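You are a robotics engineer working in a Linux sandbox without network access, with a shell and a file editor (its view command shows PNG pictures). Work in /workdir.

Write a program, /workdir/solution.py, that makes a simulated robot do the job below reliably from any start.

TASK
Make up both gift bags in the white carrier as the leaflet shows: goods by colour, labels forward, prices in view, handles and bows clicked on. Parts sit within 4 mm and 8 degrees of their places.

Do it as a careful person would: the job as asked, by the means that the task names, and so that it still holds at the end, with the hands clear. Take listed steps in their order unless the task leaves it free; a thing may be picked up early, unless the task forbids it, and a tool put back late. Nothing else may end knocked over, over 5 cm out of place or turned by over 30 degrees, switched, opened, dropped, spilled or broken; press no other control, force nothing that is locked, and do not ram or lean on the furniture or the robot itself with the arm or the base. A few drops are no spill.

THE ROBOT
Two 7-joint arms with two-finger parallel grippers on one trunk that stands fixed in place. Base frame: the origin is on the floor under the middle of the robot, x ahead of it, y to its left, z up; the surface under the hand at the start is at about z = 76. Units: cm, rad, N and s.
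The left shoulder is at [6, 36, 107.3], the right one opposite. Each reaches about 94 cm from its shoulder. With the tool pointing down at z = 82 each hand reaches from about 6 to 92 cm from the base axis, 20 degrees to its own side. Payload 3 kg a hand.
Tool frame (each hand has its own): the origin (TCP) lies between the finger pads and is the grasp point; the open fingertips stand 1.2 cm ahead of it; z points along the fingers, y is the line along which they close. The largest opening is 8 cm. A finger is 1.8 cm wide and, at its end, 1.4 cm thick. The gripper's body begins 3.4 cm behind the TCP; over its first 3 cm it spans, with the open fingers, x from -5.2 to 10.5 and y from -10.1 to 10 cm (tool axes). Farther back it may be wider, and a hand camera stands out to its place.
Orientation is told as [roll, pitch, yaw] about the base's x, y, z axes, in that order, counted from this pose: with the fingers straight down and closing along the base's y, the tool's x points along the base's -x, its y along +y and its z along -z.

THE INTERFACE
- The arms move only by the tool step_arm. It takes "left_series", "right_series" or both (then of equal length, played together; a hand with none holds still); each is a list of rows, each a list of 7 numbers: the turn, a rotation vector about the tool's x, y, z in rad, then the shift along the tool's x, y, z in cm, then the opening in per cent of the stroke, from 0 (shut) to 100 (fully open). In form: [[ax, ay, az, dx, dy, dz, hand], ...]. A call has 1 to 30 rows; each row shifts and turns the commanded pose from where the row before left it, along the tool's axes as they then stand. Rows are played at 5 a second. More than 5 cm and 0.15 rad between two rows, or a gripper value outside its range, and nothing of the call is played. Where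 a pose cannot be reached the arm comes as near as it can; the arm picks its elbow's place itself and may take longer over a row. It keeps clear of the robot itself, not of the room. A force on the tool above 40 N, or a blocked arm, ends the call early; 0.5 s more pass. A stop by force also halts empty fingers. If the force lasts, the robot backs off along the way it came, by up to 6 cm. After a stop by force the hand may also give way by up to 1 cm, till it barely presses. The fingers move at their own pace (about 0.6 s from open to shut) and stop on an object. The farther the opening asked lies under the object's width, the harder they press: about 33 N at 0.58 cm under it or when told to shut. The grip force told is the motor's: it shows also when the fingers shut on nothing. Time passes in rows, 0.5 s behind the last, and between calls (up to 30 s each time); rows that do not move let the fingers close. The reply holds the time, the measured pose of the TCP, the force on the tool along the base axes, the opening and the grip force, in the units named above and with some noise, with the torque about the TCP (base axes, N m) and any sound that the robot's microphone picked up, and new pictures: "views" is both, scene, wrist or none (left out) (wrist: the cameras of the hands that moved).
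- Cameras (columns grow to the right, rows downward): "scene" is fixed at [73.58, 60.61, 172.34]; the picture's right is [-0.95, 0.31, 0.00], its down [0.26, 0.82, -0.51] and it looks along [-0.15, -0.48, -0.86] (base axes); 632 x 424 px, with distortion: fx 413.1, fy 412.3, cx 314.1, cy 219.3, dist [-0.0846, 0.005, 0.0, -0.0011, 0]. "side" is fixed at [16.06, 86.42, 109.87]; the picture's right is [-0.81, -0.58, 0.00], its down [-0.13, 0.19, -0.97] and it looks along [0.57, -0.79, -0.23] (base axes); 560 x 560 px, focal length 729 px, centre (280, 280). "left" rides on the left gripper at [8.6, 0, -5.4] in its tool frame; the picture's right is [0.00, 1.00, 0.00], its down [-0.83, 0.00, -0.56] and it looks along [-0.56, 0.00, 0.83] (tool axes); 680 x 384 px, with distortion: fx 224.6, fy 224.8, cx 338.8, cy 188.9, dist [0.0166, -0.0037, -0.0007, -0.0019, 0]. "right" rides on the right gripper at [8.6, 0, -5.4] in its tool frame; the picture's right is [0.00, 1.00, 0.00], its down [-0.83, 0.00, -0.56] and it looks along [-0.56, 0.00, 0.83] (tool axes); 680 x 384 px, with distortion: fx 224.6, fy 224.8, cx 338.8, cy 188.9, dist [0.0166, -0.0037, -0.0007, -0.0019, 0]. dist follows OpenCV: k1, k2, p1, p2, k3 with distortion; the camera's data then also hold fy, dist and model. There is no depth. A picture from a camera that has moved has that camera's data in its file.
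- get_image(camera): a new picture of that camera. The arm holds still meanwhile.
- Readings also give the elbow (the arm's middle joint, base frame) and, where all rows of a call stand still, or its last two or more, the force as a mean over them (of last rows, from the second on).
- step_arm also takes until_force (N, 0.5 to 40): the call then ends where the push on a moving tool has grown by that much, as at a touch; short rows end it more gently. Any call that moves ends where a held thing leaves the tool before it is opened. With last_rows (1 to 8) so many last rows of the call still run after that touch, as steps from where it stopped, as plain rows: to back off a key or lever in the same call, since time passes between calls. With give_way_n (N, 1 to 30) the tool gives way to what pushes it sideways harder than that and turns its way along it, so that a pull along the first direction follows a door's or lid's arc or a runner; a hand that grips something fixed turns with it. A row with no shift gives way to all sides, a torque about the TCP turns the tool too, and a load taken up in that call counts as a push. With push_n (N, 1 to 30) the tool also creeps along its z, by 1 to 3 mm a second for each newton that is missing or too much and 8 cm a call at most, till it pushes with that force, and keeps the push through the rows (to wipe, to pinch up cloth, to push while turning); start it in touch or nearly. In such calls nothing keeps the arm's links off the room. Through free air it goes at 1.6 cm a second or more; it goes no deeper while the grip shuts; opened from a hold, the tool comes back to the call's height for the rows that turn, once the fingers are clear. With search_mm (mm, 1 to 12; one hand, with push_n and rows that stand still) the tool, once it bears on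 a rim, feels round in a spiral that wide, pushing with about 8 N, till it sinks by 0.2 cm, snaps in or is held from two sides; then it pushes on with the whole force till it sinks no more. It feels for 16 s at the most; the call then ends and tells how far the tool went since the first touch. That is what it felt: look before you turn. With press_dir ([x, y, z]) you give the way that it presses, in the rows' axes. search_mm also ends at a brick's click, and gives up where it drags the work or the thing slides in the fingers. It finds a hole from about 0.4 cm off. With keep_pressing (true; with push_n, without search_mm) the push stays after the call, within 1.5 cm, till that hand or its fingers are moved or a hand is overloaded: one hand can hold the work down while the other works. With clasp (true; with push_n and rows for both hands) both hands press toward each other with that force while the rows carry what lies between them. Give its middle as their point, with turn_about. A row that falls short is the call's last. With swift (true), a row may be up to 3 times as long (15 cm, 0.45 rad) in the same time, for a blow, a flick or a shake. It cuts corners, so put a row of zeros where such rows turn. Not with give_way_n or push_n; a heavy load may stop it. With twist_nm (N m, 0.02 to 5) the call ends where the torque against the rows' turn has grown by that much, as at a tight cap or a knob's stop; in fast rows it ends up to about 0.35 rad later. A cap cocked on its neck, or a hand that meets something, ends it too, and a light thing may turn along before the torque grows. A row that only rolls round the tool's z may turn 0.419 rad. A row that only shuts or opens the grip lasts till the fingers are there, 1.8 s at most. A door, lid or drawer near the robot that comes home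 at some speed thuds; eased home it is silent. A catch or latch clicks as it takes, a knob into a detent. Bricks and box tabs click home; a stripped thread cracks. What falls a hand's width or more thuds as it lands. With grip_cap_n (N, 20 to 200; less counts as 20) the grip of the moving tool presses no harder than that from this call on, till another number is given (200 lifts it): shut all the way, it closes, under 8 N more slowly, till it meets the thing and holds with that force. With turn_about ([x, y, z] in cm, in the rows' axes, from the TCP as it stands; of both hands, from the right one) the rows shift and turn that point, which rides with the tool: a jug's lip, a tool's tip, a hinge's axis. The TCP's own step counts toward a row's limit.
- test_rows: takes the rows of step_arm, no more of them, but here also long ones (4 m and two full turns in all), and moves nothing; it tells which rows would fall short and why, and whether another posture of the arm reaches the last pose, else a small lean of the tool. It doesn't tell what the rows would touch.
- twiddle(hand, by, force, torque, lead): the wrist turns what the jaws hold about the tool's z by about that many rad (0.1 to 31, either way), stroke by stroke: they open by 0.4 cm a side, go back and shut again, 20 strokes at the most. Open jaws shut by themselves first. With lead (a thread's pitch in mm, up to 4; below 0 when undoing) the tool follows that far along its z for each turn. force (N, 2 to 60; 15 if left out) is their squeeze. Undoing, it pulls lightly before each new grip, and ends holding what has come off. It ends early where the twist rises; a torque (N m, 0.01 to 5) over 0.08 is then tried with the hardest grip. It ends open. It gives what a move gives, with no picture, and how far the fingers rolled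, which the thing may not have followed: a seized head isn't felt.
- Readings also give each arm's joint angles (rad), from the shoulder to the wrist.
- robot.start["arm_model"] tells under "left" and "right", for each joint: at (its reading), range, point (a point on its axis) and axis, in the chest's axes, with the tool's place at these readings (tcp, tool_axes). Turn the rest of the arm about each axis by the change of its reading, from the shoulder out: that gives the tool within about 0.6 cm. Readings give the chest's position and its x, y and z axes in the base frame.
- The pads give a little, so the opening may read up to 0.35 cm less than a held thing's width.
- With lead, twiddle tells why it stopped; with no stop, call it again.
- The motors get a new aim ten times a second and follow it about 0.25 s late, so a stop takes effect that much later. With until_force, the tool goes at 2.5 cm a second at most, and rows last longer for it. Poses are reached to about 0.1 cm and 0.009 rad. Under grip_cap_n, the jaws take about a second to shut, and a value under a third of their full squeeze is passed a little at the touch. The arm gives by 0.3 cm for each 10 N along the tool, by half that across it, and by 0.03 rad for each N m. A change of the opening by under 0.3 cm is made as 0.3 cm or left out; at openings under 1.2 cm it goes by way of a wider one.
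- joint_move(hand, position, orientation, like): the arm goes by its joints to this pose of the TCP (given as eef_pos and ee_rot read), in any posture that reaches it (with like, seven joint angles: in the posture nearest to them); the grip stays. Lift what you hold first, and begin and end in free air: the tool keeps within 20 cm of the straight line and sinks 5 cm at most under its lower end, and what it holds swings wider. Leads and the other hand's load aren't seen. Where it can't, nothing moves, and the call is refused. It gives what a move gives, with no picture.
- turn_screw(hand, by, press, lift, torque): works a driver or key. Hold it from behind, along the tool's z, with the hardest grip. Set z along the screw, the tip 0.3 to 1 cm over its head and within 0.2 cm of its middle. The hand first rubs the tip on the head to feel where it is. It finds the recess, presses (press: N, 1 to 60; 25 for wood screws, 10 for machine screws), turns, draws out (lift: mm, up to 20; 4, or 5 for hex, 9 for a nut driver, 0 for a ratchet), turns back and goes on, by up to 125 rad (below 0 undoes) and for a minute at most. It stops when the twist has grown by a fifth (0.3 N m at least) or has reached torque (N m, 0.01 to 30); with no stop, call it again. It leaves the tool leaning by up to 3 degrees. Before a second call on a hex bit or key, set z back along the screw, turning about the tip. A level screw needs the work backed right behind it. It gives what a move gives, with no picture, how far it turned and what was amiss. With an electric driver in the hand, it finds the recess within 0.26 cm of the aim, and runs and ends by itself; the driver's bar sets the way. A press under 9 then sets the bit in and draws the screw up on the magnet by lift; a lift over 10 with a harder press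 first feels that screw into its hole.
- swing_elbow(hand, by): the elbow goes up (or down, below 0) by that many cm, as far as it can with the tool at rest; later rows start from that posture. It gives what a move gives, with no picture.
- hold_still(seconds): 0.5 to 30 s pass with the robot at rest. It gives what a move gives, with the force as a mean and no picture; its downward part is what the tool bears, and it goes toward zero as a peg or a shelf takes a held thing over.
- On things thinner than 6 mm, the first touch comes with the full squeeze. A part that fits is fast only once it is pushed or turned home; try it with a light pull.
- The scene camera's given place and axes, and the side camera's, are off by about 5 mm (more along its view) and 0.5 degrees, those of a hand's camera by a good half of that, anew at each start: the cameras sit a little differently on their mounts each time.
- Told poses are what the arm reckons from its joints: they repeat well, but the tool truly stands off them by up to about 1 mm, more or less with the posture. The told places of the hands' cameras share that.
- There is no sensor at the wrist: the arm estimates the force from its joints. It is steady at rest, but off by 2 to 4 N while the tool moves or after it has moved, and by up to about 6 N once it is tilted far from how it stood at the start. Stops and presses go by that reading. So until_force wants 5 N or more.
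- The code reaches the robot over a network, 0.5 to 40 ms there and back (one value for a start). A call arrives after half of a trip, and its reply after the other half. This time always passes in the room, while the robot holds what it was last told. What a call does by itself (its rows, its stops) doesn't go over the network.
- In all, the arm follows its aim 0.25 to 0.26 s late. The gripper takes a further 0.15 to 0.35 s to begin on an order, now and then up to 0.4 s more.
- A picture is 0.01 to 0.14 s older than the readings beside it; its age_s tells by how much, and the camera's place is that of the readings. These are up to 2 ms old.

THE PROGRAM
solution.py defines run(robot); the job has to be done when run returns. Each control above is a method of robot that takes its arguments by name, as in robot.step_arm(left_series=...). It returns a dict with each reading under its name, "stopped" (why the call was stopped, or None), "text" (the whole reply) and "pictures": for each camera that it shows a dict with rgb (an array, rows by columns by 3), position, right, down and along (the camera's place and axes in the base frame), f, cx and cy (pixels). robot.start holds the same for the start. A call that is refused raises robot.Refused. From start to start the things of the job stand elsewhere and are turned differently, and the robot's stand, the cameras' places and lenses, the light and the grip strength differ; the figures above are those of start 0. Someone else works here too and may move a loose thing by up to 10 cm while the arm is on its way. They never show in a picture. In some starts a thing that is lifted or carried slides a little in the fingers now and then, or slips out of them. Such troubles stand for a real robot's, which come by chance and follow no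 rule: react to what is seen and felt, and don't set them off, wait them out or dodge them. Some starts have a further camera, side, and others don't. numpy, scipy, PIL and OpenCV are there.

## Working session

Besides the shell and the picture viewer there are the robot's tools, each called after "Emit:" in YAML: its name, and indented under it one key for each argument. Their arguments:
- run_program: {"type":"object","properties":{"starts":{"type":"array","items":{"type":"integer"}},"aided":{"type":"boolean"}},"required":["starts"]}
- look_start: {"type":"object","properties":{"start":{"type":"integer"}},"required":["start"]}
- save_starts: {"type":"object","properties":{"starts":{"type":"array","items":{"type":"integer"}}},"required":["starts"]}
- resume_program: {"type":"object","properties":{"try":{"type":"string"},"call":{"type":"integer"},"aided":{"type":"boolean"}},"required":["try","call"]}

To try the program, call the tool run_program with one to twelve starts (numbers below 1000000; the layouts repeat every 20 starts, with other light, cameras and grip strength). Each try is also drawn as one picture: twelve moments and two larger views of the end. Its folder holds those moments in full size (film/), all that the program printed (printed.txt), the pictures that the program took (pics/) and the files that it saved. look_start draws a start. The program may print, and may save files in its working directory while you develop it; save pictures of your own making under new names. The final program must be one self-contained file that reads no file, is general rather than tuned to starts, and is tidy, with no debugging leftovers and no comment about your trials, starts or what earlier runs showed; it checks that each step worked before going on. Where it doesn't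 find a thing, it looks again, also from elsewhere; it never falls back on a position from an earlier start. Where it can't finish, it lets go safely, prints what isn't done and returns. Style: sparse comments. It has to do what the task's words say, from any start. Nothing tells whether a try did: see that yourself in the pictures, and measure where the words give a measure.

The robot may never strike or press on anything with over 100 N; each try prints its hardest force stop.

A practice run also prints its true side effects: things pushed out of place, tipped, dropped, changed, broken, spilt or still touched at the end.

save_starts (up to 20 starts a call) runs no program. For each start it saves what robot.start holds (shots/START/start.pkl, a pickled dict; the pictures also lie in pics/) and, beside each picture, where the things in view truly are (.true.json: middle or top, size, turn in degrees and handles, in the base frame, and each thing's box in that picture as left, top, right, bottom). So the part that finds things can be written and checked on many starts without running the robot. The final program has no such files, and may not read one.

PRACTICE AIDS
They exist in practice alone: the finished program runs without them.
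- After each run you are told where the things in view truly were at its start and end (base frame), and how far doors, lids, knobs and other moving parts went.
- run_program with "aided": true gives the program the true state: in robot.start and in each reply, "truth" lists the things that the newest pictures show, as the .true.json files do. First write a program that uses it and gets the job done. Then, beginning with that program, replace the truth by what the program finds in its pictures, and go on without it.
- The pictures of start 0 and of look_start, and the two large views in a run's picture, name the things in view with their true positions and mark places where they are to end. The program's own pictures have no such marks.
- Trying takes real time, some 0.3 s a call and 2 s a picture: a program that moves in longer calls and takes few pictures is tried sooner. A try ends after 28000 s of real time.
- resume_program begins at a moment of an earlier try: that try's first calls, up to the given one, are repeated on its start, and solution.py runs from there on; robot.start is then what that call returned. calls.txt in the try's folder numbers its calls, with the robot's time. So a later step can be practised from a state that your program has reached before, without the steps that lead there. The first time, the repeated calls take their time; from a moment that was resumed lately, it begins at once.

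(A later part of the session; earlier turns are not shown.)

```bash
cd /workdir && cat src/h_plan.py
```

```text
# ---------------------------------------------------------------- ways to hold each part

# What a grasp is good for: to seat the part, to carry it and hand it over, or only to lay it elsewhere.
SEATS, CARRIES, SHIFTS = range(3)
# The tool's frame in the part's, the width held, the opening to come with, a cost and the use.
Grasp = namedtuple("Grasp", "frame width opening cost use")
STANDOFF = 6.0
BOTTLES = ("gel", "mist")


def pinches(centre, closing, approach, tilts, width, opening, cost=0.0, use=SEATS, back=0.0):
    """Both ways round, and tilted about the line along which the fingers close."""
    found = []
    for tilt, side in itertools.product(tilts, (1, -1)):
        y, z = side * unit(closing), spin(unit(closing) * np.radians(tilt)) @ unit(approach)
        T = frame(np.array(centre) - back * z, np.array([np.cross(y, z), y, z]).T)
        found.append(Grasp(T, width, opening, cost + (tilt / 50) ** 2, use))
    return found


def fan(limit, step=15):
    return np.arange(-limit, limit + 1, step)


def cap_pinches(height, width):
    return [g for a in range(0, 180, 15) for g in pinches((0, 0, height), turn(EZ, a)[:3, 0], -EZ, fan(60), width, width + 2.2)]


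def nips(skin, centre):
    """Pinches on a flat part from either face, wherever two of its edges lie about parallel."""
    found = []
    for angle, side, lean, tilt in itertools.product(range(0, 180, 12), (90, -90), fan(15), fan(30)):
        R = (turn(EY, angle) @ turn(EX, side + lean) @ turn(EY, tilt))[:3, :3]
        local = (skin - centre) @ R
        for aside, back in itertools.product(np.arange(-4.2, 4.3, 0.7), (0.2, 0.8)):
            tcp = aside * turn(EY, angle)[:3, 0] @ R - back * EZ
            beyond = np.maximum(np.abs(local[:, 0] - tcp[0]) - 0.9, local[:, 2] - tcp[2] - 1.2)
            inner, outer = local[beyond < -0.3, 1], local[beyond < 0.3, 1]
            if len(inner) > 20 and 1.5 < np.ptp(outer) < min(np.ptp(inner) + 0.55, 7.05):
                tcp[1] = (outer.min() + outer.max()) / 2
                cost = 2 * (np.ptp(outer) - np.ptp(inner)) + back / 2 + abs(aside) / 6 + (lean / 25) ** 2 + (tilt / 50) ** 2
                found += [Grasp(frame(centre + R @ tcp, R) @ turn(EZ, flip), np.ptp(inner), min(8, np.ptp(outer) + 1.2), cost, SHIFTS)
                          for flip in (0, 180)]
    return found


@lru_cache(None)
def grasps(kind):
    found, shape = [], SHAPES[kind]
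    if kind == "tote":
        for s in (-1, 1):
            for y, z in ((-2.2, 8.6), (2.2, 8.6), (2.2, 7.2)):
                found += pinches((s * 6.3, y, z), EX, -EZ, fan(45), 0.3, 2.2, z - 6.9)
        for y, z in ((-5.2, 8.6), (5.2, 8.6), (5.2, 7.2)):
            found += pinches((0, y, z), EY, -EZ, fan(45), 0.3, 2.2, z - 7.2)
    elif kind == "flag":
        for z in (7.4, 8.2):
            found += pinches((0, 0, z), EX, -EZ, fan(60, 7.5), 4.2, 6.0, 1.5 * (z - 7.4))
            found += pinches((0, 0, z), EY, -EZ, fan(90), 0.2, 2.0, 1.5 * (z - 7.4))
        found += pinches((0, 0, 3.8), EY, EZ, (-90, -60, 60, 90), 0.2, 2.0, use=CARRIES)
    elif kind == "pouf":
        for z in (6.1, 6.9):
            found += pinches((0, 0, z), EY, -EZ, fan(45), 3.8, 5.4, 2 * (z - 6.1), back=0.9)
        for roll, side, back in itertools.product((0, -15, 15), (EY, -EY), (0.2, 0.9)):
            found += pinches((0, 0, 4.5), turn(EY, roll)[:3, 0], side, fan(60, 20), 7, 8, 1 + back + abs(roll) / 15, CARRIES, back)
        for roll, lean, back in itertools.product(range(0, 360, 20), (0, -22, 22), (1.6, 2.8)):
            T = shift(0, 0, 4.5) @ turn(EY, roll) @ shift(0, 0, -back) @ turn(EX, lean)
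            found += pinches(T[:3, 3], T[:3, 1], T[:3, 2], [0], 4, 5.4 + abs(lean) / 20, back + abs(lean) / 15, CARRIES)
    elif kind == "gel":
        found += cap_pinches(15.4, 3.6)
        for s, z in itertools.product((-1, 1), (6, 8, 10)):
            found += pinches((0, 0, z), EX, (0, s, -0.27), fan(30), 6.6, 8, 1, CARRIES, 0.4)
    elif kind == "mist":
        found += cap_pinches(16.9, 3.1)
        for a, z, (use, back) in itertools.product(fan(35, 5), (5.5, 7.5, 9.5), ((CARRIES, 0.5), (SHIFTS, 1.1), (SHIFTS, 1.6))):
            across, toward = turn(EZ, a)[:3, :2].T
            found += pinches((0, 0, z), across, -toward, fan(30), 4.5, 5.9, back + abs(z - 7.5) / 4 + abs(a) / 50, use, back)
    elif kind == "handle":
        found += pinches((0, 0, 16.1), EY, -EZ, fan(60, 7.5), 0.5, 2.4, back=-0.3)
        for s in (-1, 1):
            found += pinches((s * 5.78, 0, 14.78), EY, (-s, 0, -1), fan(45), 0.5, 2.4, 0.2, CARRIES)
            found += pinches((s * 7.1, 0, 10), EY, -s * EX, fan(45), 0.5, 2.4, 0.5, CARRIES)
            for (centre, closing), back in itertools.product((((0, 0, 16.1), EZ), ((7.1, 0, 10), EX), ((-7.1, 0, 10), EX)), (0, 1)):
                found += pinches(centre, closing, s * EY, fan(45 * (1 - back)), 0.5, 2.4, 0.5 + 2 * back, CARRIES, back)
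    elif kind == "bow":
        found += pinches((0, 0, 4.6), EY, -EZ, fan(90), 3.8, 5.4, back=0.9)
        for s in (-1, 1):
            found += pinches((s * 2.2, 0, 4), EY, -s * EX, fan(30), 3.0, 5.4, 0.5, CARRIES, 0.3)
            for back in (0, 0.5, 1.0):
                found += pinches((0, 0, 0.15), EX, (0, s, 0.4), fan(40, 10), 1.8, 3.2, 0.3 + back, CARRIES, back)
        found += nips(np.vstack([solid.skin(0.15) for solid in (*shape.solids[:3], RIBBON.solids[0])]), np.array([0, 0, 4.0]))
    return [g for g in found if fingers(round(g.opening, 1)).clearance(g.frame, shape.skin) > 0.1
            and PALM.clearance(g.frame, shape.skin) > 0.15]


def holds(options, pose, rise, space, slack=0.0):
    """For each grasp, the cost to one arm of holding the part at this pose and lifting it; infinite if it can't."""
    hand, cost = space.arm.name, np.full(len(options), np.inf)
    tools = pose @ np.array([g.frame for g in options]).reshape(-1, 4, 4)
    index = np.nonzero((np.linalg.norm(tools[:, :3, 3] - 20.7 * tools[:, :3, 2] - SHOULDER[hand], axis=1) < 81)
                       & (tools[:, 2, 2] < 0.3))[0]
    if not len(index):
        return cost
    tools, margin = tools[index], 0.08 - 0.06 * slack
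    solved = [postures(hand, T, margin) for T in (shift(0, 0, rise) @ tools, tools @ shift(0, 0, -STANDOFF))]
    solved.append(solve_arm(hand, tools, solved[1][0], 12, margin))
    ok = np.all([met & (space.arm_room(q) > 0.5 - slack) for q, met in solved], 0)
    least = np.max([strain(q) for q, _ in solved], 0) + [options[i].cost for i in index]
    rough = 0
    for n in np.nonzero(ok)[0][np.argsort(least[ok])]:
        grasp, T = options[index[n]], tools[n]
        if grasp.use == SHIFTS and rough > 20:
            continue
        ways = [T @ shift(0, 0, -d) for d in (0, 3, STANDOFF)] + [moved(T, (0, 0, f * rise)) for f in (0.5, 1)]
        tips = space.least(fingers(round(grasp.opening, 1)), [T @ shift(0, 0, -d) for d in (0, 2, 4)], 0.12 - 0.3 * slack)
        palm = tips and space.least(PALM, ways, 0.5 - 0.4 * slack)
        if palm:
            cost[index[n]] = least[n] + 0.15 / (tips + 0.12) + 0.8 / (palm + 0.5)
            rough += grasp.use == SHIFTS
    return cost


def passable(given, taken):
    """Whether one hand can come to a grasp, and the other leave its own, without the two touching."""
    if SHIFTS in (given.use, taken.use) or given.frame[:3, 2] @ taken.frame[:3, 2] > 0.3 or apart(given.frame, taken.frame)[0] < 2:
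        return False
    for fixed, moving in ((given, taken), (taken, given)):
        tips, palm = (apply(fixed.frame, s.skin) for s in (fingers(round(fixed.width, 1)), PALM))
        for T in (moving.frame, moving.frame @ shift(0, 0, -2), moving.frame @ shift(0, 0, -STANDOFF)):
            if PALM.clearance(T, np.vstack([tips, palm])) < 1 or fingers(moving.opening).clearance(T, palm) < 1 or \
                    min(fingers(round(w, 1)).clearance(T, tips) for w in (moving.opening, moving.width)) < 0.45:
                return False
    return True


# ---------------------------------------------------------------- planning a part's way to its seat

# Where each part sits in its host; how high it is lifted from the table, and how high above its seat it is lined up.
SEAT = {"flag": shift(4.42, -4.4, 4.5), "pouf": shift(-1.9, -2.6, 4.5), "gel": shift(-2.62, 2.6, 0.45),
        "mist": shift(3.66, 2.6, 0.45), "handle": shift(0, 0, 6.6), "bow": shift(0, 0, 15.2)}
POCKETS = shift(-8.75, 0, 0.95), shift(8.75, 0, 0.95)
LIFT = {"tote": 3, "flag": 3, "pouf": 3.5, "gel": 2.5, "mist": 2.5, "handle": 5.5, "bow": 3}
HOVER = {"tote": 4.2, "flag": 6.2, "pouf": 6.4, "gel": 12, "mist": 12, "handle": 9.3, "bow": 3.8}
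# How far each part may be tipped forward to stay put on the table.
AT_REST = {"tote": (0,), "pouf": (0,), "gel": (0, 90, -90), "mist": (0, 90), "bow": (82, -82)}

# What to do next with a part held so: "seat" it, "rest" it at a pose, or "pass" it at a pose to the other hand's grasp.
Step = namedtuple("Step", "cost arm grasp action pose taken", defaults=(None, None))


def lift_of(part):
    return (HOVER if part.host else LIFT)[part.kind]


def cheapest(costs, count):
    return [i for i in np.argsort(costs)[:count] if np.isfinite(costs[i])]


class Plan:
    """The cheapest way to bring a part to its goal: directly, by way of the table, or from hand to hand.

    With no goal, the part is only to be put down, upright if it can stand.
    """

    def __init__(self, rig, part, goal, shunned, slack):
        self.rig, self.part, self.goal, self.slack, self.options = rig, part, goal, slack, list(grasps(part.kind))
        self.spaces, self.count = [rig.space(arm, part, alone=True) for arm in rig.arms], len(self.options)
        self.fits = lru_cache(None)(lambda i, j: passable(self.options[i], self.options[j]))
        if part.holder:
            self.options.append(part.holder.grasp._replace(frame=inv(part.holder.grip)))
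        self.uses = np.array([[g.use for g in self.options]] * 2)
        self.penalty = np.array([[2.0 * sum(a is arm and g is grasp for a, g in shunned) for grasp in self.options] for arm in rig.arms])
        if part.holder:
            self.penalty[1 - rig.arms.index(part.holder), -1] = np.inf
            self.now = np.where(np.arange(len(self.options)) == self.count, self.penalty, np.inf)
        else:
            fit_for = np.where(self.uses == SEATS, part.pose[2, 2] > 0.7, not standing(part.pose)) | (part.kind not in BOTTLES)
            self.now = self.holds(part.pose, lift_of(part), fit_for) + self.penalty
        seating = (self.uses == SEATS) & np.isfinite(self.penalty)
        self.last = np.where(seating, 0, np.inf) if goal is None else self.holds(goal, HOVER[part.kind], seating)

    def holds(self, pose, rise, wanted):
        cost = np.full(wanted.shape, np.inf)
        for row, space, wish in zip(cost, self.spaces, wanted):
            index = np.nonzero(wish)[0]
            for slack, index in ((self.slack, index[index < self.count]), (1, index[index >= self.count])):
                row[index] = holds([self.options[i] for i in index], pose, rise, space, slack)
        return cost

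    def step(self, costs, extra, *action):
        k, i = np.unravel_index(costs.argmin(), costs.shape)
        return Step(costs[k, i] + extra, self.rig.arms[k], self.options[i], *action)

    def best(self):
        step = self.step(self.now + self.last, np.inf if self.goal is None else 0, "seat")
        self.last[:, self.count:] = np.inf
        if np.isinf(step.cost) or step.cost > 6 and not self.part.holder:
            if self.goal is not None and self.part.kind in ("flag", "pouf", "handle", "bow"):
                step = min([step, *self.passes()], key=lambda s: s.cost)
            if step.cost > 12 or step.action == "seat":
                step = min([step, *self.rests()], key=lambda s: s.cost)
        return step if np.isfinite(step.cost) else None

    def onward(self):
        """What is left to do, for each grasp by which the part might be picked up lying."""
        cost = np.full(self.last.shape, np.inf)
        for k, i in np.argwhere(self.uses[:, :self.count] == CARRIES):
            if self.part.kind in BOTTLES or self.goal is None:
                cost[k, i] = 6
            else:
                cost[k, i] = next((3 + self.last[1 - k, j] for j in cheapest(self.last[1 - k], 8) if self.fits(i, j)), np.inf)
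        return cost

    def rests(self):
        kind, steps = self.part.kind, []
        for tip in AT_REST.get(kind, ()) if np.isfinite(self.now).any() else ():
            onward, leeway = self.onward() if tip else self.last, shift(0, 0, 0.6 * (kind == "bow"))
            for poses in free_places(self.rig, self.part, tip, self.spaces[0], 0 if self.goal is not None else self.part.middle[1]):
                for pose in poses:
                    put = self.now + self.holds(leeway @ pose, LIFT[kind], np.isfinite(self.now))
                    if np.isfinite(put).any():
                        after = (self.holds(pose, LIFT[kind], np.isfinite(onward)) + onward).min()
                        steps.append(self.step(put, 3 + after, "rest", pose))
                if any(s.cost < self.now.min() + onward.min() + 8 for s in steps):
                    return steps
        return steps

    def passes(self):
        options, ways, now = self.options, [], np.where(self.uses == SHIFTS, np.inf, self.now)
        first, last = ([cheapest(row, 14) for row in costs] for costs in (now, self.last + self.penalty))
        for k in (0, 1):
            ways += [(now[k, i] + self.last[1 - k, j] + self.penalty[1 - k, j] + 3, k, i, j) for i in first[k] for j in last[1 - k]]
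            ways += [(now[k, i] + self.last[k, j] + options[m].cost + self.penalty[1 - k, m] + 7, k, i, m, j)
                     for i in first[k] for j in last[k] for m in np.nonzero(self.uses[k, :self.count] != SHIFTS)[0]]
        meet = lru_cache(None)(lambda k, i, j: self.meeting(k, options[i], options[j]))
        for cost, k, *chain in sorted(ways):
            pairs = list(zip(chain, chain[1:]))
            if all(self.fits(*pair) for pair in pairs) and all(meet((k + n) % 2, *pair) is not None for n, pair in enumerate(pairs)):
                return [Step(cost, self.rig.arms[k], options[chain[0]], "pass", meet(k, *pairs[0]), options[chain[1]])]
            if meet.cache_info().currsize > 25:
                break
        return []

    def meeting(self, k, given, taken):
        """A pose of the part in free air at which both arms hold it with ease."""
        turns = Rotation.random(500, random_state=1).as_matrix()
        ways = turns @ np.array([given.frame[:3, 2], taken.frame[:3, 2]])[::1 - 2 * k].T
        turns = turns[np.argsort(ways[:, 1, 0] - ways[:, 1, 1] + 0.6 * ways[:, 2].sum(1) - 0.6 * ways[:, 0].sum(1))[:90]]
        middle = (given.frame[:3, 3] + taken.frame[:3, 3]) / 2
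        for place in ((self.rig.brink + 6, 0, 101), (self.rig.brink + 6, 0, 108), (52, 0, 108)):
            poses = np.array([frame(place - R @ middle, R) for R in turns])
            cost, balls = np.zeros(len(poses)), []
            sides = ((self.spaces[k], given), (self.spaces[1 - k], taken))
            for space, grasp in sides:
                (q, ok), (away, also) = (postures(space.arm.name, poses @ grasp.frame @ shift(0, 0, -d), 0.08) for d in (0, STANDOFF))
                cost += np.where(ok & also & (space.arm_room(q) > 2), np.maximum(strain(q), strain(away)), np.inf)
                balls.append(links(space.arm.name, q)[1])
            cost[np.linalg.norm(balls[0][:, :, None] - balls[1][:, None], axis=3).min((1, 2)) < 2 * Space.BALL + 6] = np.inf
            for i in cheapest(cost, None):
                if all(space.hand_room(poses[i] @ grasp.frame @ shift(0, 0, -d), grasp.opening) > 2
                       for space, grasp in sides for d in (0, STANDOFF)) and self.spaces[0].room(poses[i], self.part.shape) > 2:
                    return poses[i]
        return None


def plan(rig, part, goal, shunned=()):
    """The next step for a part, with less and less room to spare if there is no other way; or None."""
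    return next(filter(None, (Plan(rig, part, goal, shunned, slack).best() for slack in (0, 0.6, 1))), None)


def ground(rig, points):
    """The height of the bare cloth or board at points of the table top; nan where there is neither."""
    bare, seen = np.zeros((2, len(points)))
    for view in rig.overview:
        shown = view.shows(points) & (unit(view.pose[:3, 3] - points)[:, 2] > 0.8)
        bare, seen = bare + shown * (sample(view.pale, view.project(points)[:, None])[:, 0] > 0.6), seen + shown
    heights = np.where(bare > 0.6 * seen, TABLE, np.nan)
    for stand in rig.known():
        if stand.kind in ("tray", "board"):
            heights[(np.abs(apply(inv(stand.pose), points)[:, :2]) < stand.shape.high[:2]).all(1)] = TABLE + 0.8
    return heights


def free_places(rig, part, tip, space, side):
    """For a few places with room for a part that is tipped so, the handiest first: the poses it can have there."""
    shape, corner = SHAPES[part.kind], np.array([36, -66, TABLE])
    tipped = turn(EX, tip) @ frame(-shape.middle)
    tipped = shift(0, 0, -apply(tipped, shape.corners)[:, 2].min()) @ tipped
    heights = ground(rig, corner + np.c_[np.argwhere(np.ones((60, 133))), np.zeros(60 * 133)]).reshape(60, 133)
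    places = np.array([(x, y, TABLE) for x in np.arange(50, 80, 2.0) for y in np.arange(-50, 51, 2.0)])
    room = space.tree.query(places + (0, 0, 4.5))[0]
    cost = np.abs(places[:, 1] - side) / 10 + np.abs(places[:, 0] - 62) / 10 + 3 / np.clip(room - 3.5, 0.1, 6)
    foot, done = apply(tipped, shape.skin[::5]) * (1, 1, 0), []
    foot += 1.5 * unit(foot)
    for place in places[np.argsort(cost)]:
        if len(done) < 6 and all(np.linalg.norm(place - other) > 8 for other in done):
            poses = []
            for yaw in range(-180, 180, 30):
                under = heights[tuple(np.round(apply(upright(*place, yaw), foot) - corner).astype(int).T[:2])]
                if np.ptp(under) == 0 and space.room(upright(*place[:2], under[0] + 1.2, yaw) @ tipped, shape) > 1:
                    poses.append(upright(*place[:2], under[0], yaw) @ tipped)
            if len(poses) > (1 if shape.radius > 9 else 3):
                done.append(place)
                yield poses
```

```bash
cd /workdir && cat src/i_look.py src/j_track.py src/x_dev.py src/x_drop.py
```

```text
# ---------------------------------------------------------------- choosing where to look from

# Eye, target and roll of the left camera's first round of the table; the right one's is its mirror image.
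ROUND = [((44, 52, 105), (72, 32, 78), 0), ((62, 46, 113), (70, 36, 76), 0), ((37, 26, 100), (75, 28, 81), 0),
         ((66, 22, 114), (72, 29, 76), 30), ((46, 4, 104), (72, 26, 79), 0), ((62, 8, 112), (71, 8, 76), 0),
         ((43, 16, 103), (70, -6, 78), 0), ((56, 34, 116), (70, 14, 78), -50)]


@lru_cache(None)
def stations(distance):
    """Tool frames round a target at the origin, and the directions of their cameras from it."""
    frames, toward = [], []
    for azimuth, elevation in itertools.product(range(0, 360, 15), (8, 22, 36, 52, 70)):
        way = (turn(EZ, azimuth) @ turn(EY, -elevation))[:3, 0]
        for scale, roll, raised in itertools.product((1, 1.35, 1.8), (0, 180), (0, 18)):
            frames.append(facing(way * distance * scale, (0, 0, 0), roll, raised))
            toward.append(way * scale)
    return np.array(frames), np.array(toward)


def viewpoints(rig, arm, points, subjects, wish, distance, space):
    """Free tool frames and postures from which the camera sees the points; the wish rates directions to the eye."""
    frames, ways = stations(distance)
    cost = wish(unit(ways)) + 2 * (np.linalg.norm(ways, axis=1) - 1)
    frames = shift(*points.mean(0)) @ frames
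    wrists = frames[:, :3, 3] - 20.7 * frames[:, :3, 2]
    room = np.minimum(space.ball_room(wrists), space.ball_room((wrists + 2 * frames[:, :3, 3]) / 3) + 3)
    cost[(np.linalg.norm(wrists - SHOULDER[arm.name], axis=1) > 79) | (frames[:, 2, 2] > 0.2) | (room < 2)] = np.inf
    index = np.argsort(cost)[:min(300, np.isfinite(cost).sum())]
    if not len(index):
        return []
    q, ok = postures(arm.name, frames[index], 0.1)
    cost = cost[index] + strain(q) + 0.12 * np.linalg.norm(q - arm.joints, axis=1)
    cost[~ok | (space.arm_room(q) < 2)] = np.inf
    bodies = [(t.shape, t.pose) for t in rig.known(*subjects)] + arm.other.bodies()
    found = []
    for i in np.argsort(cost)[:np.isfinite(cost).sum()]:
        T = frames[index[i]]
        if len(found) > 2 and cost[i] >= found[2][0]:
            break
        room = space.hand_room(T, 8)
        if room > 1.7:
            eye = T @ CAMERA
            local, hidden = apply(inv(eye), points), np.zeros(len(points), bool)
            for shape, pose in (*bodies, (fingers(8), T)):
                hidden |= shape.hides(pose, eye[:3, 3], points, 0.2)
            hidden |= (np.abs(local[:, :2]) > local[:, 2:] * (1.4, 0.75)).any(1)
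            if hidden.mean() < 0.7:
                found = sorted(found + [(cost[i] + 5 * hidden.mean() + 3 - room, T, q[i])], key=lambda f: f[0])
    return [f[1:] for f in found[:3]]


def glances(rig, arm, points, subjects, count, distance=17, wish=None, taken=(), also=()):
    """Pictures of the points from places that differ from each other and from those of the views taken."""
    views, space = [], rig.space(arm, also=also)
    arm.opening = 8.0
    for _ in range(count):
        used = [unit(v.pose[:3, 3] - points.mean(0)) for v in (*taken, *views)]
        rate = lambda ways: (wish(ways) if wish else 0) + sum((4 * np.clip(ways @ u, 0, 1) ** 2 for u in used), 0 * ways[:, 0])
        if any(rig.reach(arm, *spot) for spot in viewpoints(rig, arm, points, subjects, rate, distance, space)):
            views.append(rig.shoot(arm))
    return views


def from_aside(ways):
    return 3 * ways[:, 2] ** 2


def from_above(ways):
    return 6 * (ways[:, 2] - 0.7) ** 2


def dots(thing, low=-np.inf, high=np.inf):
    """A few points spread over a thing, between two heights of its own."""
    skin = thing.shape.skin
    skin = skin[(skin[:, 2] >= low) & (skin[:, 2] <= high)]
    return apply(thing.pose, skin[::max(1, len(skin) // 40)])


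def clutter(leaflet):
    """The crowded ends of the table, which the leaflet stands among."""
    zones = [((86, 100), (-24, 20), (0, 33)), ((79, 88), (-28, -19), (0, 12)), ((78, 92), (5, 30), (0, 32)),
             ((70, 80), (7, 22), (0, 9)), ((-40, -21), (3, 20), (0, 32))]
    return Thing("clutter", None, leaflet.pose, Shape([box(*zone) for zone in zones], step=2.5))


def circuit(rig, lift=0):
    """A round of pictures, taken from above and in front of anything that may stand on the table."""
    views, arms = [], [arm for arm in rig.arms if not arm.load]
    for arm in arms:
        if arm.pose[0, 3] > 42 and not (rig.known() and rig.park(arm)):
            rig.must(rig.slide(arm, moved(arm.aim, (0, 0, max(0, 113 - arm.aim[2, 3]))), 20))
    with rig.wary([box((49, 110), (-80, 70), (TABLE, 97.5)), box((78, 110), (-80, 70), (TABLE, 109))]):
        rig.park(arms[-1])
        for arm in arms:
            mirror, arm.opening = np.array([1, arm.side, 1]), 8.0
            for eye, target, roll in ROUND:
                if rig.reach(arm, facing(np.add(eye, (0, 2 * lift, lift)) * mirror, target * mirror, roll * arm.side)):
                    views.append(rig.shoot(arm))
            rig.park(arm)
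    return views


def take_stock(rig):
    """Calibrates the cameras and finds the things of the job, the plainest first, with a second round if one is missed."""
    wanted = [Thing(kind) for kind in ("leaflet", "carrier", "flag", "flag")]
    wanted += [Thing(kind, colour) for kind in ("tote", "gel", "pouf", "mist", "handle", "bow") for colour in COLOURS]
    rig.things, rig.overview = wanted, circuit(rig)
    calibrate(rig.arms, rig.overview)
    for lift, margin in ((0, 0.17), (0, 0), (3, 0)):
        missed = [t for t in wanted if t.pose is None]
        if missed and lift:
            rig.overview += circuit(rig, lift)
        for thing in missed:
            find(thing, rig.overview, rig.known(), margin)
    for kind, held, slots in (("tray", "flag", FLAG_SLOTS), ("board", "handle", HANDLE_SLOTS)):
        rig.things.append(find_stand(kind, [t for t in rig.known() if t.kind == held], slots, rig.overview, rig.known()))
    survey_table(rig)


def survey_table(rig):
    """Notes the table's front edge, and its crowded ends."""
    rig.fences = [clutter(t) for t in rig.known() if t.kind == "leaflet"]
    xs = np.arange(42.0, 70)
    level = np.isfinite(ground(rig, np.array([(x, y, TABLE) for x in xs for y in range(-20, 21, 2)]))).reshape(len(xs), -1)
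    rig.brink = xs[np.argmax(level.mean(1) > 0.5)]


# ---------------------------------------------------------------- keeping track of things

# How far (cm, degrees) a thing may be off, along and about the table's axes, or the tool's if it is held.
RESTING, LYING, SHIFTED = (0.25, 0.25, 0.1, 0.3, 0.3, 1.5), (0.25, 0.25, 0.2, 2, 2, 2), (1, 1, 0.05, 0.3, 0.3, 6)
GRIPPED, SLIPPED, RELEASED = (0.2, 0.1, 0.2, 1.2, 2, 2), (1, 0.2, 1, 3, 15, 6), (0.2, 0.2, 0.15, 2, 2, 2.5)
GLANCED, SPONGY, ROUNDED = (0.12, 0.12, 0.05, 0.2, 0.2, 0.4), (0.3, 0.3, 0.3, 3, 3, 3), (0.2, 0.1, 0.2, 0.8, 0.8, 1.2)
# The least share of its edges that pictures bear out for a thing that is where it is thought to be.
SEEN = {"leaflet": 0.3, "carrier": 0.62, "tote": 0.42, "flag": 0.5, "pouf": 0.5, "gel": 0.33, "mist": 0.38,
        "handle": 0.42, "bow": 0.3}


def levelled(pose):
    return upright(*pose[:3, 3], heading(pose[:3, 0]))


def slips(part):
    """Poses that a part may have slid or swung to between the fingers."""
    tool = part.holder.pose
    sag = unit(tool[2, :3] * (-1, 0, -1))
    moves = [frame(far * sag) @ turn(EY, angle) for far in (0, 1, 2) for angle in (0, -14, 14, -32, 32)]
    return [tool @ move @ part.holder.grip for move in moves + [turn(EX, 16), turn(EX, -16)]]


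def track(thing, views, others, spread=None):
    """The belief that a thing has stayed put, unless a wider search explains the views clearly better."""
    held = thing.holder is not None
    anchor = thing.holder.pose if held else frame(thing.middle)
    if spread is None and held:
        spread = {"bow": SPONGY, "pouf": ROUNDED}.get(thing.kind, GRIPPED)
    elif spread is None:
        spread = RESTING if spread_for(thing, thing.pose) is UPRIGHT else LYING

    def trial(spread, start, reach):
        belief = Belief(thing, anchor, spread, start)
        fit([belief], views, others, reach)
        return belief

    if spread is GLANCED:
        return trial(spread, thing.pose, 8)
    wide = SLIPPED if held else SHIFTED
    stayed, rivals = trial(spread, thing.pose, 8), [trial(wide, thing.pose, 20)]
    if held and max(stayed.score, rivals[0].score) < max(0.48, SEEN[thing.kind] + 0.12):
        rivals += [trial(wide, T, 14) for T in slips(thing)[1:]]
    best = max(rivals, key=lambda b: b.score)
    return trial(spread, best.pose, 8) if best.score > stayed.score + 0.08 and best.support > stayed.support else stayed


def measure(things, views, others, spreads=None):
    """Updates things that the same views show, above all with respect to each other; returns those that are missed."""
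    beliefs = []
    for thing, spread in zip(things, spreads or [None] * len(things)):
        beliefs.append(track(thing, views, others + [t for t in things if t is not thing], spread))
    if len(beliefs) > 1:
        fit(beliefs, views, others, 5, 0.1)
    for belief in beliefs[::-1]:
        if belief.score >= SEEN[belief.thing.kind]:
            belief.thing.put(belief.pose)
    return [b.thing for b in beliefs if b.score < SEEN[b.thing.kind] and b.support / max(b.score, 0.01) > 20 or b.support < 5]


def sharpen(bow, handle, views, others):
    """Sets a held bow by its clip alone, since the ribbon is too vague to aim by."""
    solids = bow.shape.solids
    clip = Thing("bow", bow.colour, bow.pose, Shape(solids[:3] + [Solid(s.corners, BULK) for s in solids[3:]]))
    beliefs = [Belief(clip, bow.pose @ shift(0, 0, 1), (0.25, 0.25, 0.25, 0.7, 0.7, 0.7), bow.pose @ shift(0, y, 0))
               for y in (0, -0.3, 0.3)]
    for belief in beliefs:
        fit([belief], views, others + [handle], 8)
    best = max(beliefs, key=lambda b: b.score)
    if best.score > 0.45:
        bow.put(best.pose)


def offset(part, goal):
    """How far (cm, degrees) a part's middle is from where it would be at the goal."""
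    middle = frame(SHAPES[part.kind].middle)
    return apart(part.pose @ middle, goal @ middle)


def within(part, goal, far, wide):
    return np.less(offset(part, goal), (far, wide)).all()


def family(thing):
    return [thing] + [member for guest in thing.guests for member in family(guest)]


def audit(rig, views, wanted):
    """Checks on all that lies about, and searches for what has gone; tells whether the wanted thing is accounted for."""
    stands, moves, found = [t for t in rig.known() if t.kind in ("tray", "board")], [np.eye(4)], True
    for thing in rig.known(*stands):
        if thing is wanted or not (thing.holder or thing.host):
            before, others = thing.pose, rig.known(*family(thing))
            shown = best_views(thing, before, views)
            if (measure([thing], shown, others) if shown else thing is wanted) and not find(thing, views, others, fallen=True):
                found &= thing is not wanted
            if not within(thing, before, 2, 180):
                thing.lodge(None)
                moves.append(levelled(thing.pose) @ inv(levelled(before)))
    for stand in stands:
        poses = [upright(*T[:2, 3], TABLE, heading(T[:3, 0])) for T in np.array(moves) @ stand.pose]
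        stand.pose = max((refined(stand, T, views, rig.known(stand), SHIFTED) for T in poses), key=lambda b: b.score).pose
    return found


# ================================================================ development only
import pickle, time, sys, traceback, os, re
np.set_printoptions(precision=2, suppress=True, linewidth=220)
NAMES = {'gift tote': 'tote', 'rose pouf': 'pouf', 'shower gel': 'gel', 'body mist': 'mist', 'tote handle': 'handle', 'clip bow': 'bow', 'price flag': 'flag', 'bag carrier': 'carrier'}
def p6(T): return np.r_[T[:3, 3], Rotation.from_matrix(T[:3, :3]).as_euler('xyz', degrees=True)]
def s6(T): x = p6(T); return '[%.2f %.2f %.2f|%.1f %.1f %.1f]' % tuple(x)
def from_truth(ts):
    out = []
    for t in ts:
        k = [v for n, v in NAMES.items() if n in t['name']]
        if not k: continue
        k = k[0]; c = {'purple': 'purple', 'violet': 'purple', 'orange': 'orange', 'citrus': 'orange'}.get(t['name'].split()[0])
        out.append(Thing(k, c, upright(*t['centre'], t['yaw']) @ turn(EX, t['tilt'] if k != 'flag' else -t['tilt']) @ shift(0, 0, -t['size'][2] / 2))); out[-1].t = t
    return out
LOG, TAG, TRACE, CALLS, TRUTH, T0 = [], [''], [], [0], [None], time.time()
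def note(*a): TRACE.append(' '.join(str(x) for x in a))
class Proxy:
    def __init__(s, r): s.r = r; s.start = r.start; s.Refused = r.Refused
    def __getattr__(s, n):
        def call(**k):
            CALLS[0] += 1; rep = getattr(s.r, n)(**k)
            if n == 'get_image': TRUTH[0] = rep.get('truth'); return rep
            h = 'left' if 'left_series' in k or k.get('hand') == 'left' else 'right'
            extra = [l for l in rep['text'].split('\n') if not re.match(r'(time|left_|right_|chest|truth|(left|right) joints allow)', l) and l.strip()]
            opts = {a: (np.round(b, 2).tolist() if a == 'press_dir' else b) for a, b in k.items() if 'series' not in a and a not in ('position', 'orientation', 'like')}
            note('  #%d %.1f %s %s' % (CALLS[0], rep['time'], h[0], n if n != 'step_arm' else len(k[h + '_series'])), opts or '', np.round(rep[h + '_eef_pos'], 2), 'F', np.round(rep[h + '_ft_force'], 1), 'w', rep[h + '_grip_width'], ' / '.join(extra)[:260])
            return rep
        return call
def versus(t):
    c = [u for u in from_truth(TRUTH[0] or []) if u.name == t.name]
    if not c or t.pose is None: return ''
    mid = apply(t.pose, (0, 0, c[0].t['size'][2] / 2)); u = min(c, key=lambda u: np.linalg.norm(u.t['centre'] - mid))
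    return 'err %s yaw %.1f tilt %.1f/%s' % (mid - u.t['centre'], (heading(t.pose[:3, 0]) - u.t['yaw'] + 180) % 360 - 180, np.degrees(np.arccos(min(1, t.pose[2, 2]))), u.t['tilt'])
def _shoot(self, arm):
    r = self.robot.get_image(camera=arm.name); pic = r['pictures'][arm.name]
    v = View(pic, arm.lens, arm.bodies()[:1] + arm.other.bodies()); v.id = len(LOG)
    LOG.append(dict(tag=TAG[0], hand=arm.name, pic={k: x for k, x in pic.items() if k != 'rgb'}, png=cv2.imencode('.jpg', pic['rgb'], [1, 97, cv2.IMWRITE_JPEG_SAMPLING_FACTOR, cv2.IMWRITE_JPEG_SAMPLING_FACTOR_444])[1], lens=arm.lens, truth=r.get('truth'), time=self.reply['time'],
                    poses={a.name: a.pose for a in self.arms}, widths={a.name: a.width for a in self.arms}, joints={a.name: a.joints for a in self.arms}, things=[(t.kind, t.colour, t.pose) for t in self.known()]))
    note('  #%d view %d %s' % (CALLS[0], v.id, arm.name[0])); return v
Rig.shoot = _shoot
_fit = fit
SCORES = {}
def fit(beliefs, views, *a):
    r = _fit(beliefs, views, *a)
    for b in beliefs: SCORES.setdefault(b.thing, []).append(b)
    return r
_measure, _find = measure, find
def measure(things, views, others, spreads=None):
    SCORES.clear(); old = [t.pose for t in things]; r = _measure(things, views, others, spreads)
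    for t, T in zip(things, old):
        m = frame(t.shape.middle); S = SCORES[t]
        note('    fit', [getattr(v, 'id', -1) for v in views], t.name, 's' + '/'.join('%.2f' % b.score for b in S[:2] + S[2:][-2:]), 'n%d' % S[-1].support, 'd', s6(inv(T @ m) @ t.pose @ m), versus(t), 'LOST' * (t in r))
    return r
def find(thing, views, others, *a, **k):
    SCORES.clear(); r = _find(thing, views, others, *a, **k)
    note('    find', thing.name, r, 's%.2f' % max([b.score for S in SCORES.values() for b in S] + [0]), s6(thing.pose) if r else '', 'unfaced' * (not thing.faced), versus(thing) if len(LOG) > 16 else '')
    return r
_sharpen = sharpen
def sharpen(bow, handle, views, others):
    SCORES.clear(); T = bow.pose; _sharpen(bow, handle, views, others)
    note('    fit clip', ['%.2f' % b.score for S in SCORES.values() for b in S], 'd', s6(inv(T) @ bow.pose), versus(bow))
_plan = plan
def plan(*a):
    t = time.time(); r = _plan(*a)
    if time.time() - t > 8: note('   plan took %.0fs' % (time.time() - t))
    return r
def wrap(name):
    f = getattr(Job, name)
    def g(self, *a, **k):
        part = [x for x in a if isinstance(x, Thing)][:1]; old = TAG[0]
        TAG[0] = (part[0].name + ' ' if part else '') + name
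        st = [x for x in a if isinstance(x, Step)]
        if name != 'lower': note(TAG[0].upper() if name == 'install' else ' ' + TAG[0], *(['%s %s c%.1f w%.1f' % (st[0].arm.name, st[0].action, st[0].cost, st[0].grasp.width), s6(st[0].grasp.frame)] if st else []))
        if name == 'install': checkpoint(self.rig, part[0].name)
        try: r = f(self, *a, **k)
        except Trouble as e: note('   !!', name, type(e).__name__, e); raise
        finally: TAG[0] = old
        if name == 'lower': note('   height %.2f' % r)
        if name == 'install': note(' = %s' % part[0].name, s6(inv(a[1].pose @ a[2]) @ part[0].pose) if part[0].pose is not None and len(a) > 1 and a[1].pose is not None else None, part[0].placed, 'real %.0fs' % (time.time() - T0))
        return r
    setattr(Job, name, g)
for _n in [n for n in vars(Job) if n in ('install', 'fetch', 'rest', 'hand_over', 'seat', 'seek', 'inspect', 'verify', 'put_down', 'lower')]: wrap(_n)
STATES = {}
def checkpoint(rig, name):
    idx = {id(t): i for i, t in enumerate(rig.things)}
    STATES[CALLS[0]] = dict(name=name, things=[(t.kind, t.colour, t.pose, t.faced, idx.get(id(t.host))) for t in rig.things], arms=[(a.aim, a.opening, a.lens.fix, a.lens.white) for a in rig.arms])
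    note('checkpoint', CALLS[0])
def restore(rig, run, call):
    S = pickle.load(open(run + '/states.pkl', 'rb'))[call]; CALLS[0] = call
    rig.things = [Thing(*t[:3]) for t in S['things']]
    for t, s in zip(rig.things, S['things']):
        t.faced = s[3]; t.lodge(None if s[4] is None else rig.things[s[4]]); t.placed = s[4] is not None
    for a, s in zip(rig.arms, S['arms']): a.aim, a.opening, a.lens.fix, a.lens.white = s
    for s in pickle.load(open(run + '/log.pkl', 'rb'))[:16]:
        h = s['hand']; o = 'left' if h == 'right' else 'right'; s['lens'] = rig.arms[h == 'right'].lens; LOG.append(s)
        rig.overview.append(View(dict(s['pic'], rgb=cv2.imdecode(s['png'], 1)), s['lens'], [(fingers(8), s['poses'][h]), (PALM, s['poses'][o])]))
    survey_table(rig)
def dump():
    pickle.dump([dict(s, lens=(s['lens'].fix, s['lens'].white)) for s in LOG], open('log.pkl', 'wb'))
    pickle.dump(STATES, open('states.pkl', 'wb')); open('trace.txt', 'w').write('\n'.join(TRACE) + '\n')
_run, RESUME = run, None
def run(robot):
    global take_stock
    try:
        if RESUME: take_stock = lambda rig: restore(rig, *RESUME)
        _run(Proxy(robot))
    except BaseException:
        note(traceback.format_exc()); print(''.join(traceback.format_exc().splitlines(True)[-3:]))
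    dump(); print('real %.0fs calls %d' % (time.time() - T0, CALLS[0]))

# forced drops, for testing the recovery
ODDS = dict(tote=.3, flag=.3, pouf=.55, gel=.15, mist=.15, handle=.5, bow=.3)
_play, FATE = Rig.play, {}
def _dropping(self, arm, path, still=0, **options):
    if 'rng' not in FATE: FATE['rng'] = np.random.default_rng(int(self.robot.start['left_eef_pos'][0] * 1000 + self.robot.start['pictures']['left']['rgb'][::9, ::9].sum()))
    part, rng = arm.load, FATE['rng']
    if part and part not in FATE and len(path) > 6 and TAG[0].split()[-1] in ('seat', 'hand_over', 'rest') and not options:
        FATE[part] = rng.random() < ODDS[part.kind]
        if FATE[part]:
            n = int(rng.random() ** 1.5 * 0.9 * len(path))
            _play(self, arm, path[:n], 1)
            note('   DROP', part.name, s6(part.pose))
            self.set_jaws(arm, arm.width + 1.6); self.slide(arm, moved(arm.aim, (0, 0, 2)), 5); self.set_jaws(arm, 0)
            return 'forced drop'
    return _play(self, arm, path, still, **options)
Rig.play = _dropping
```

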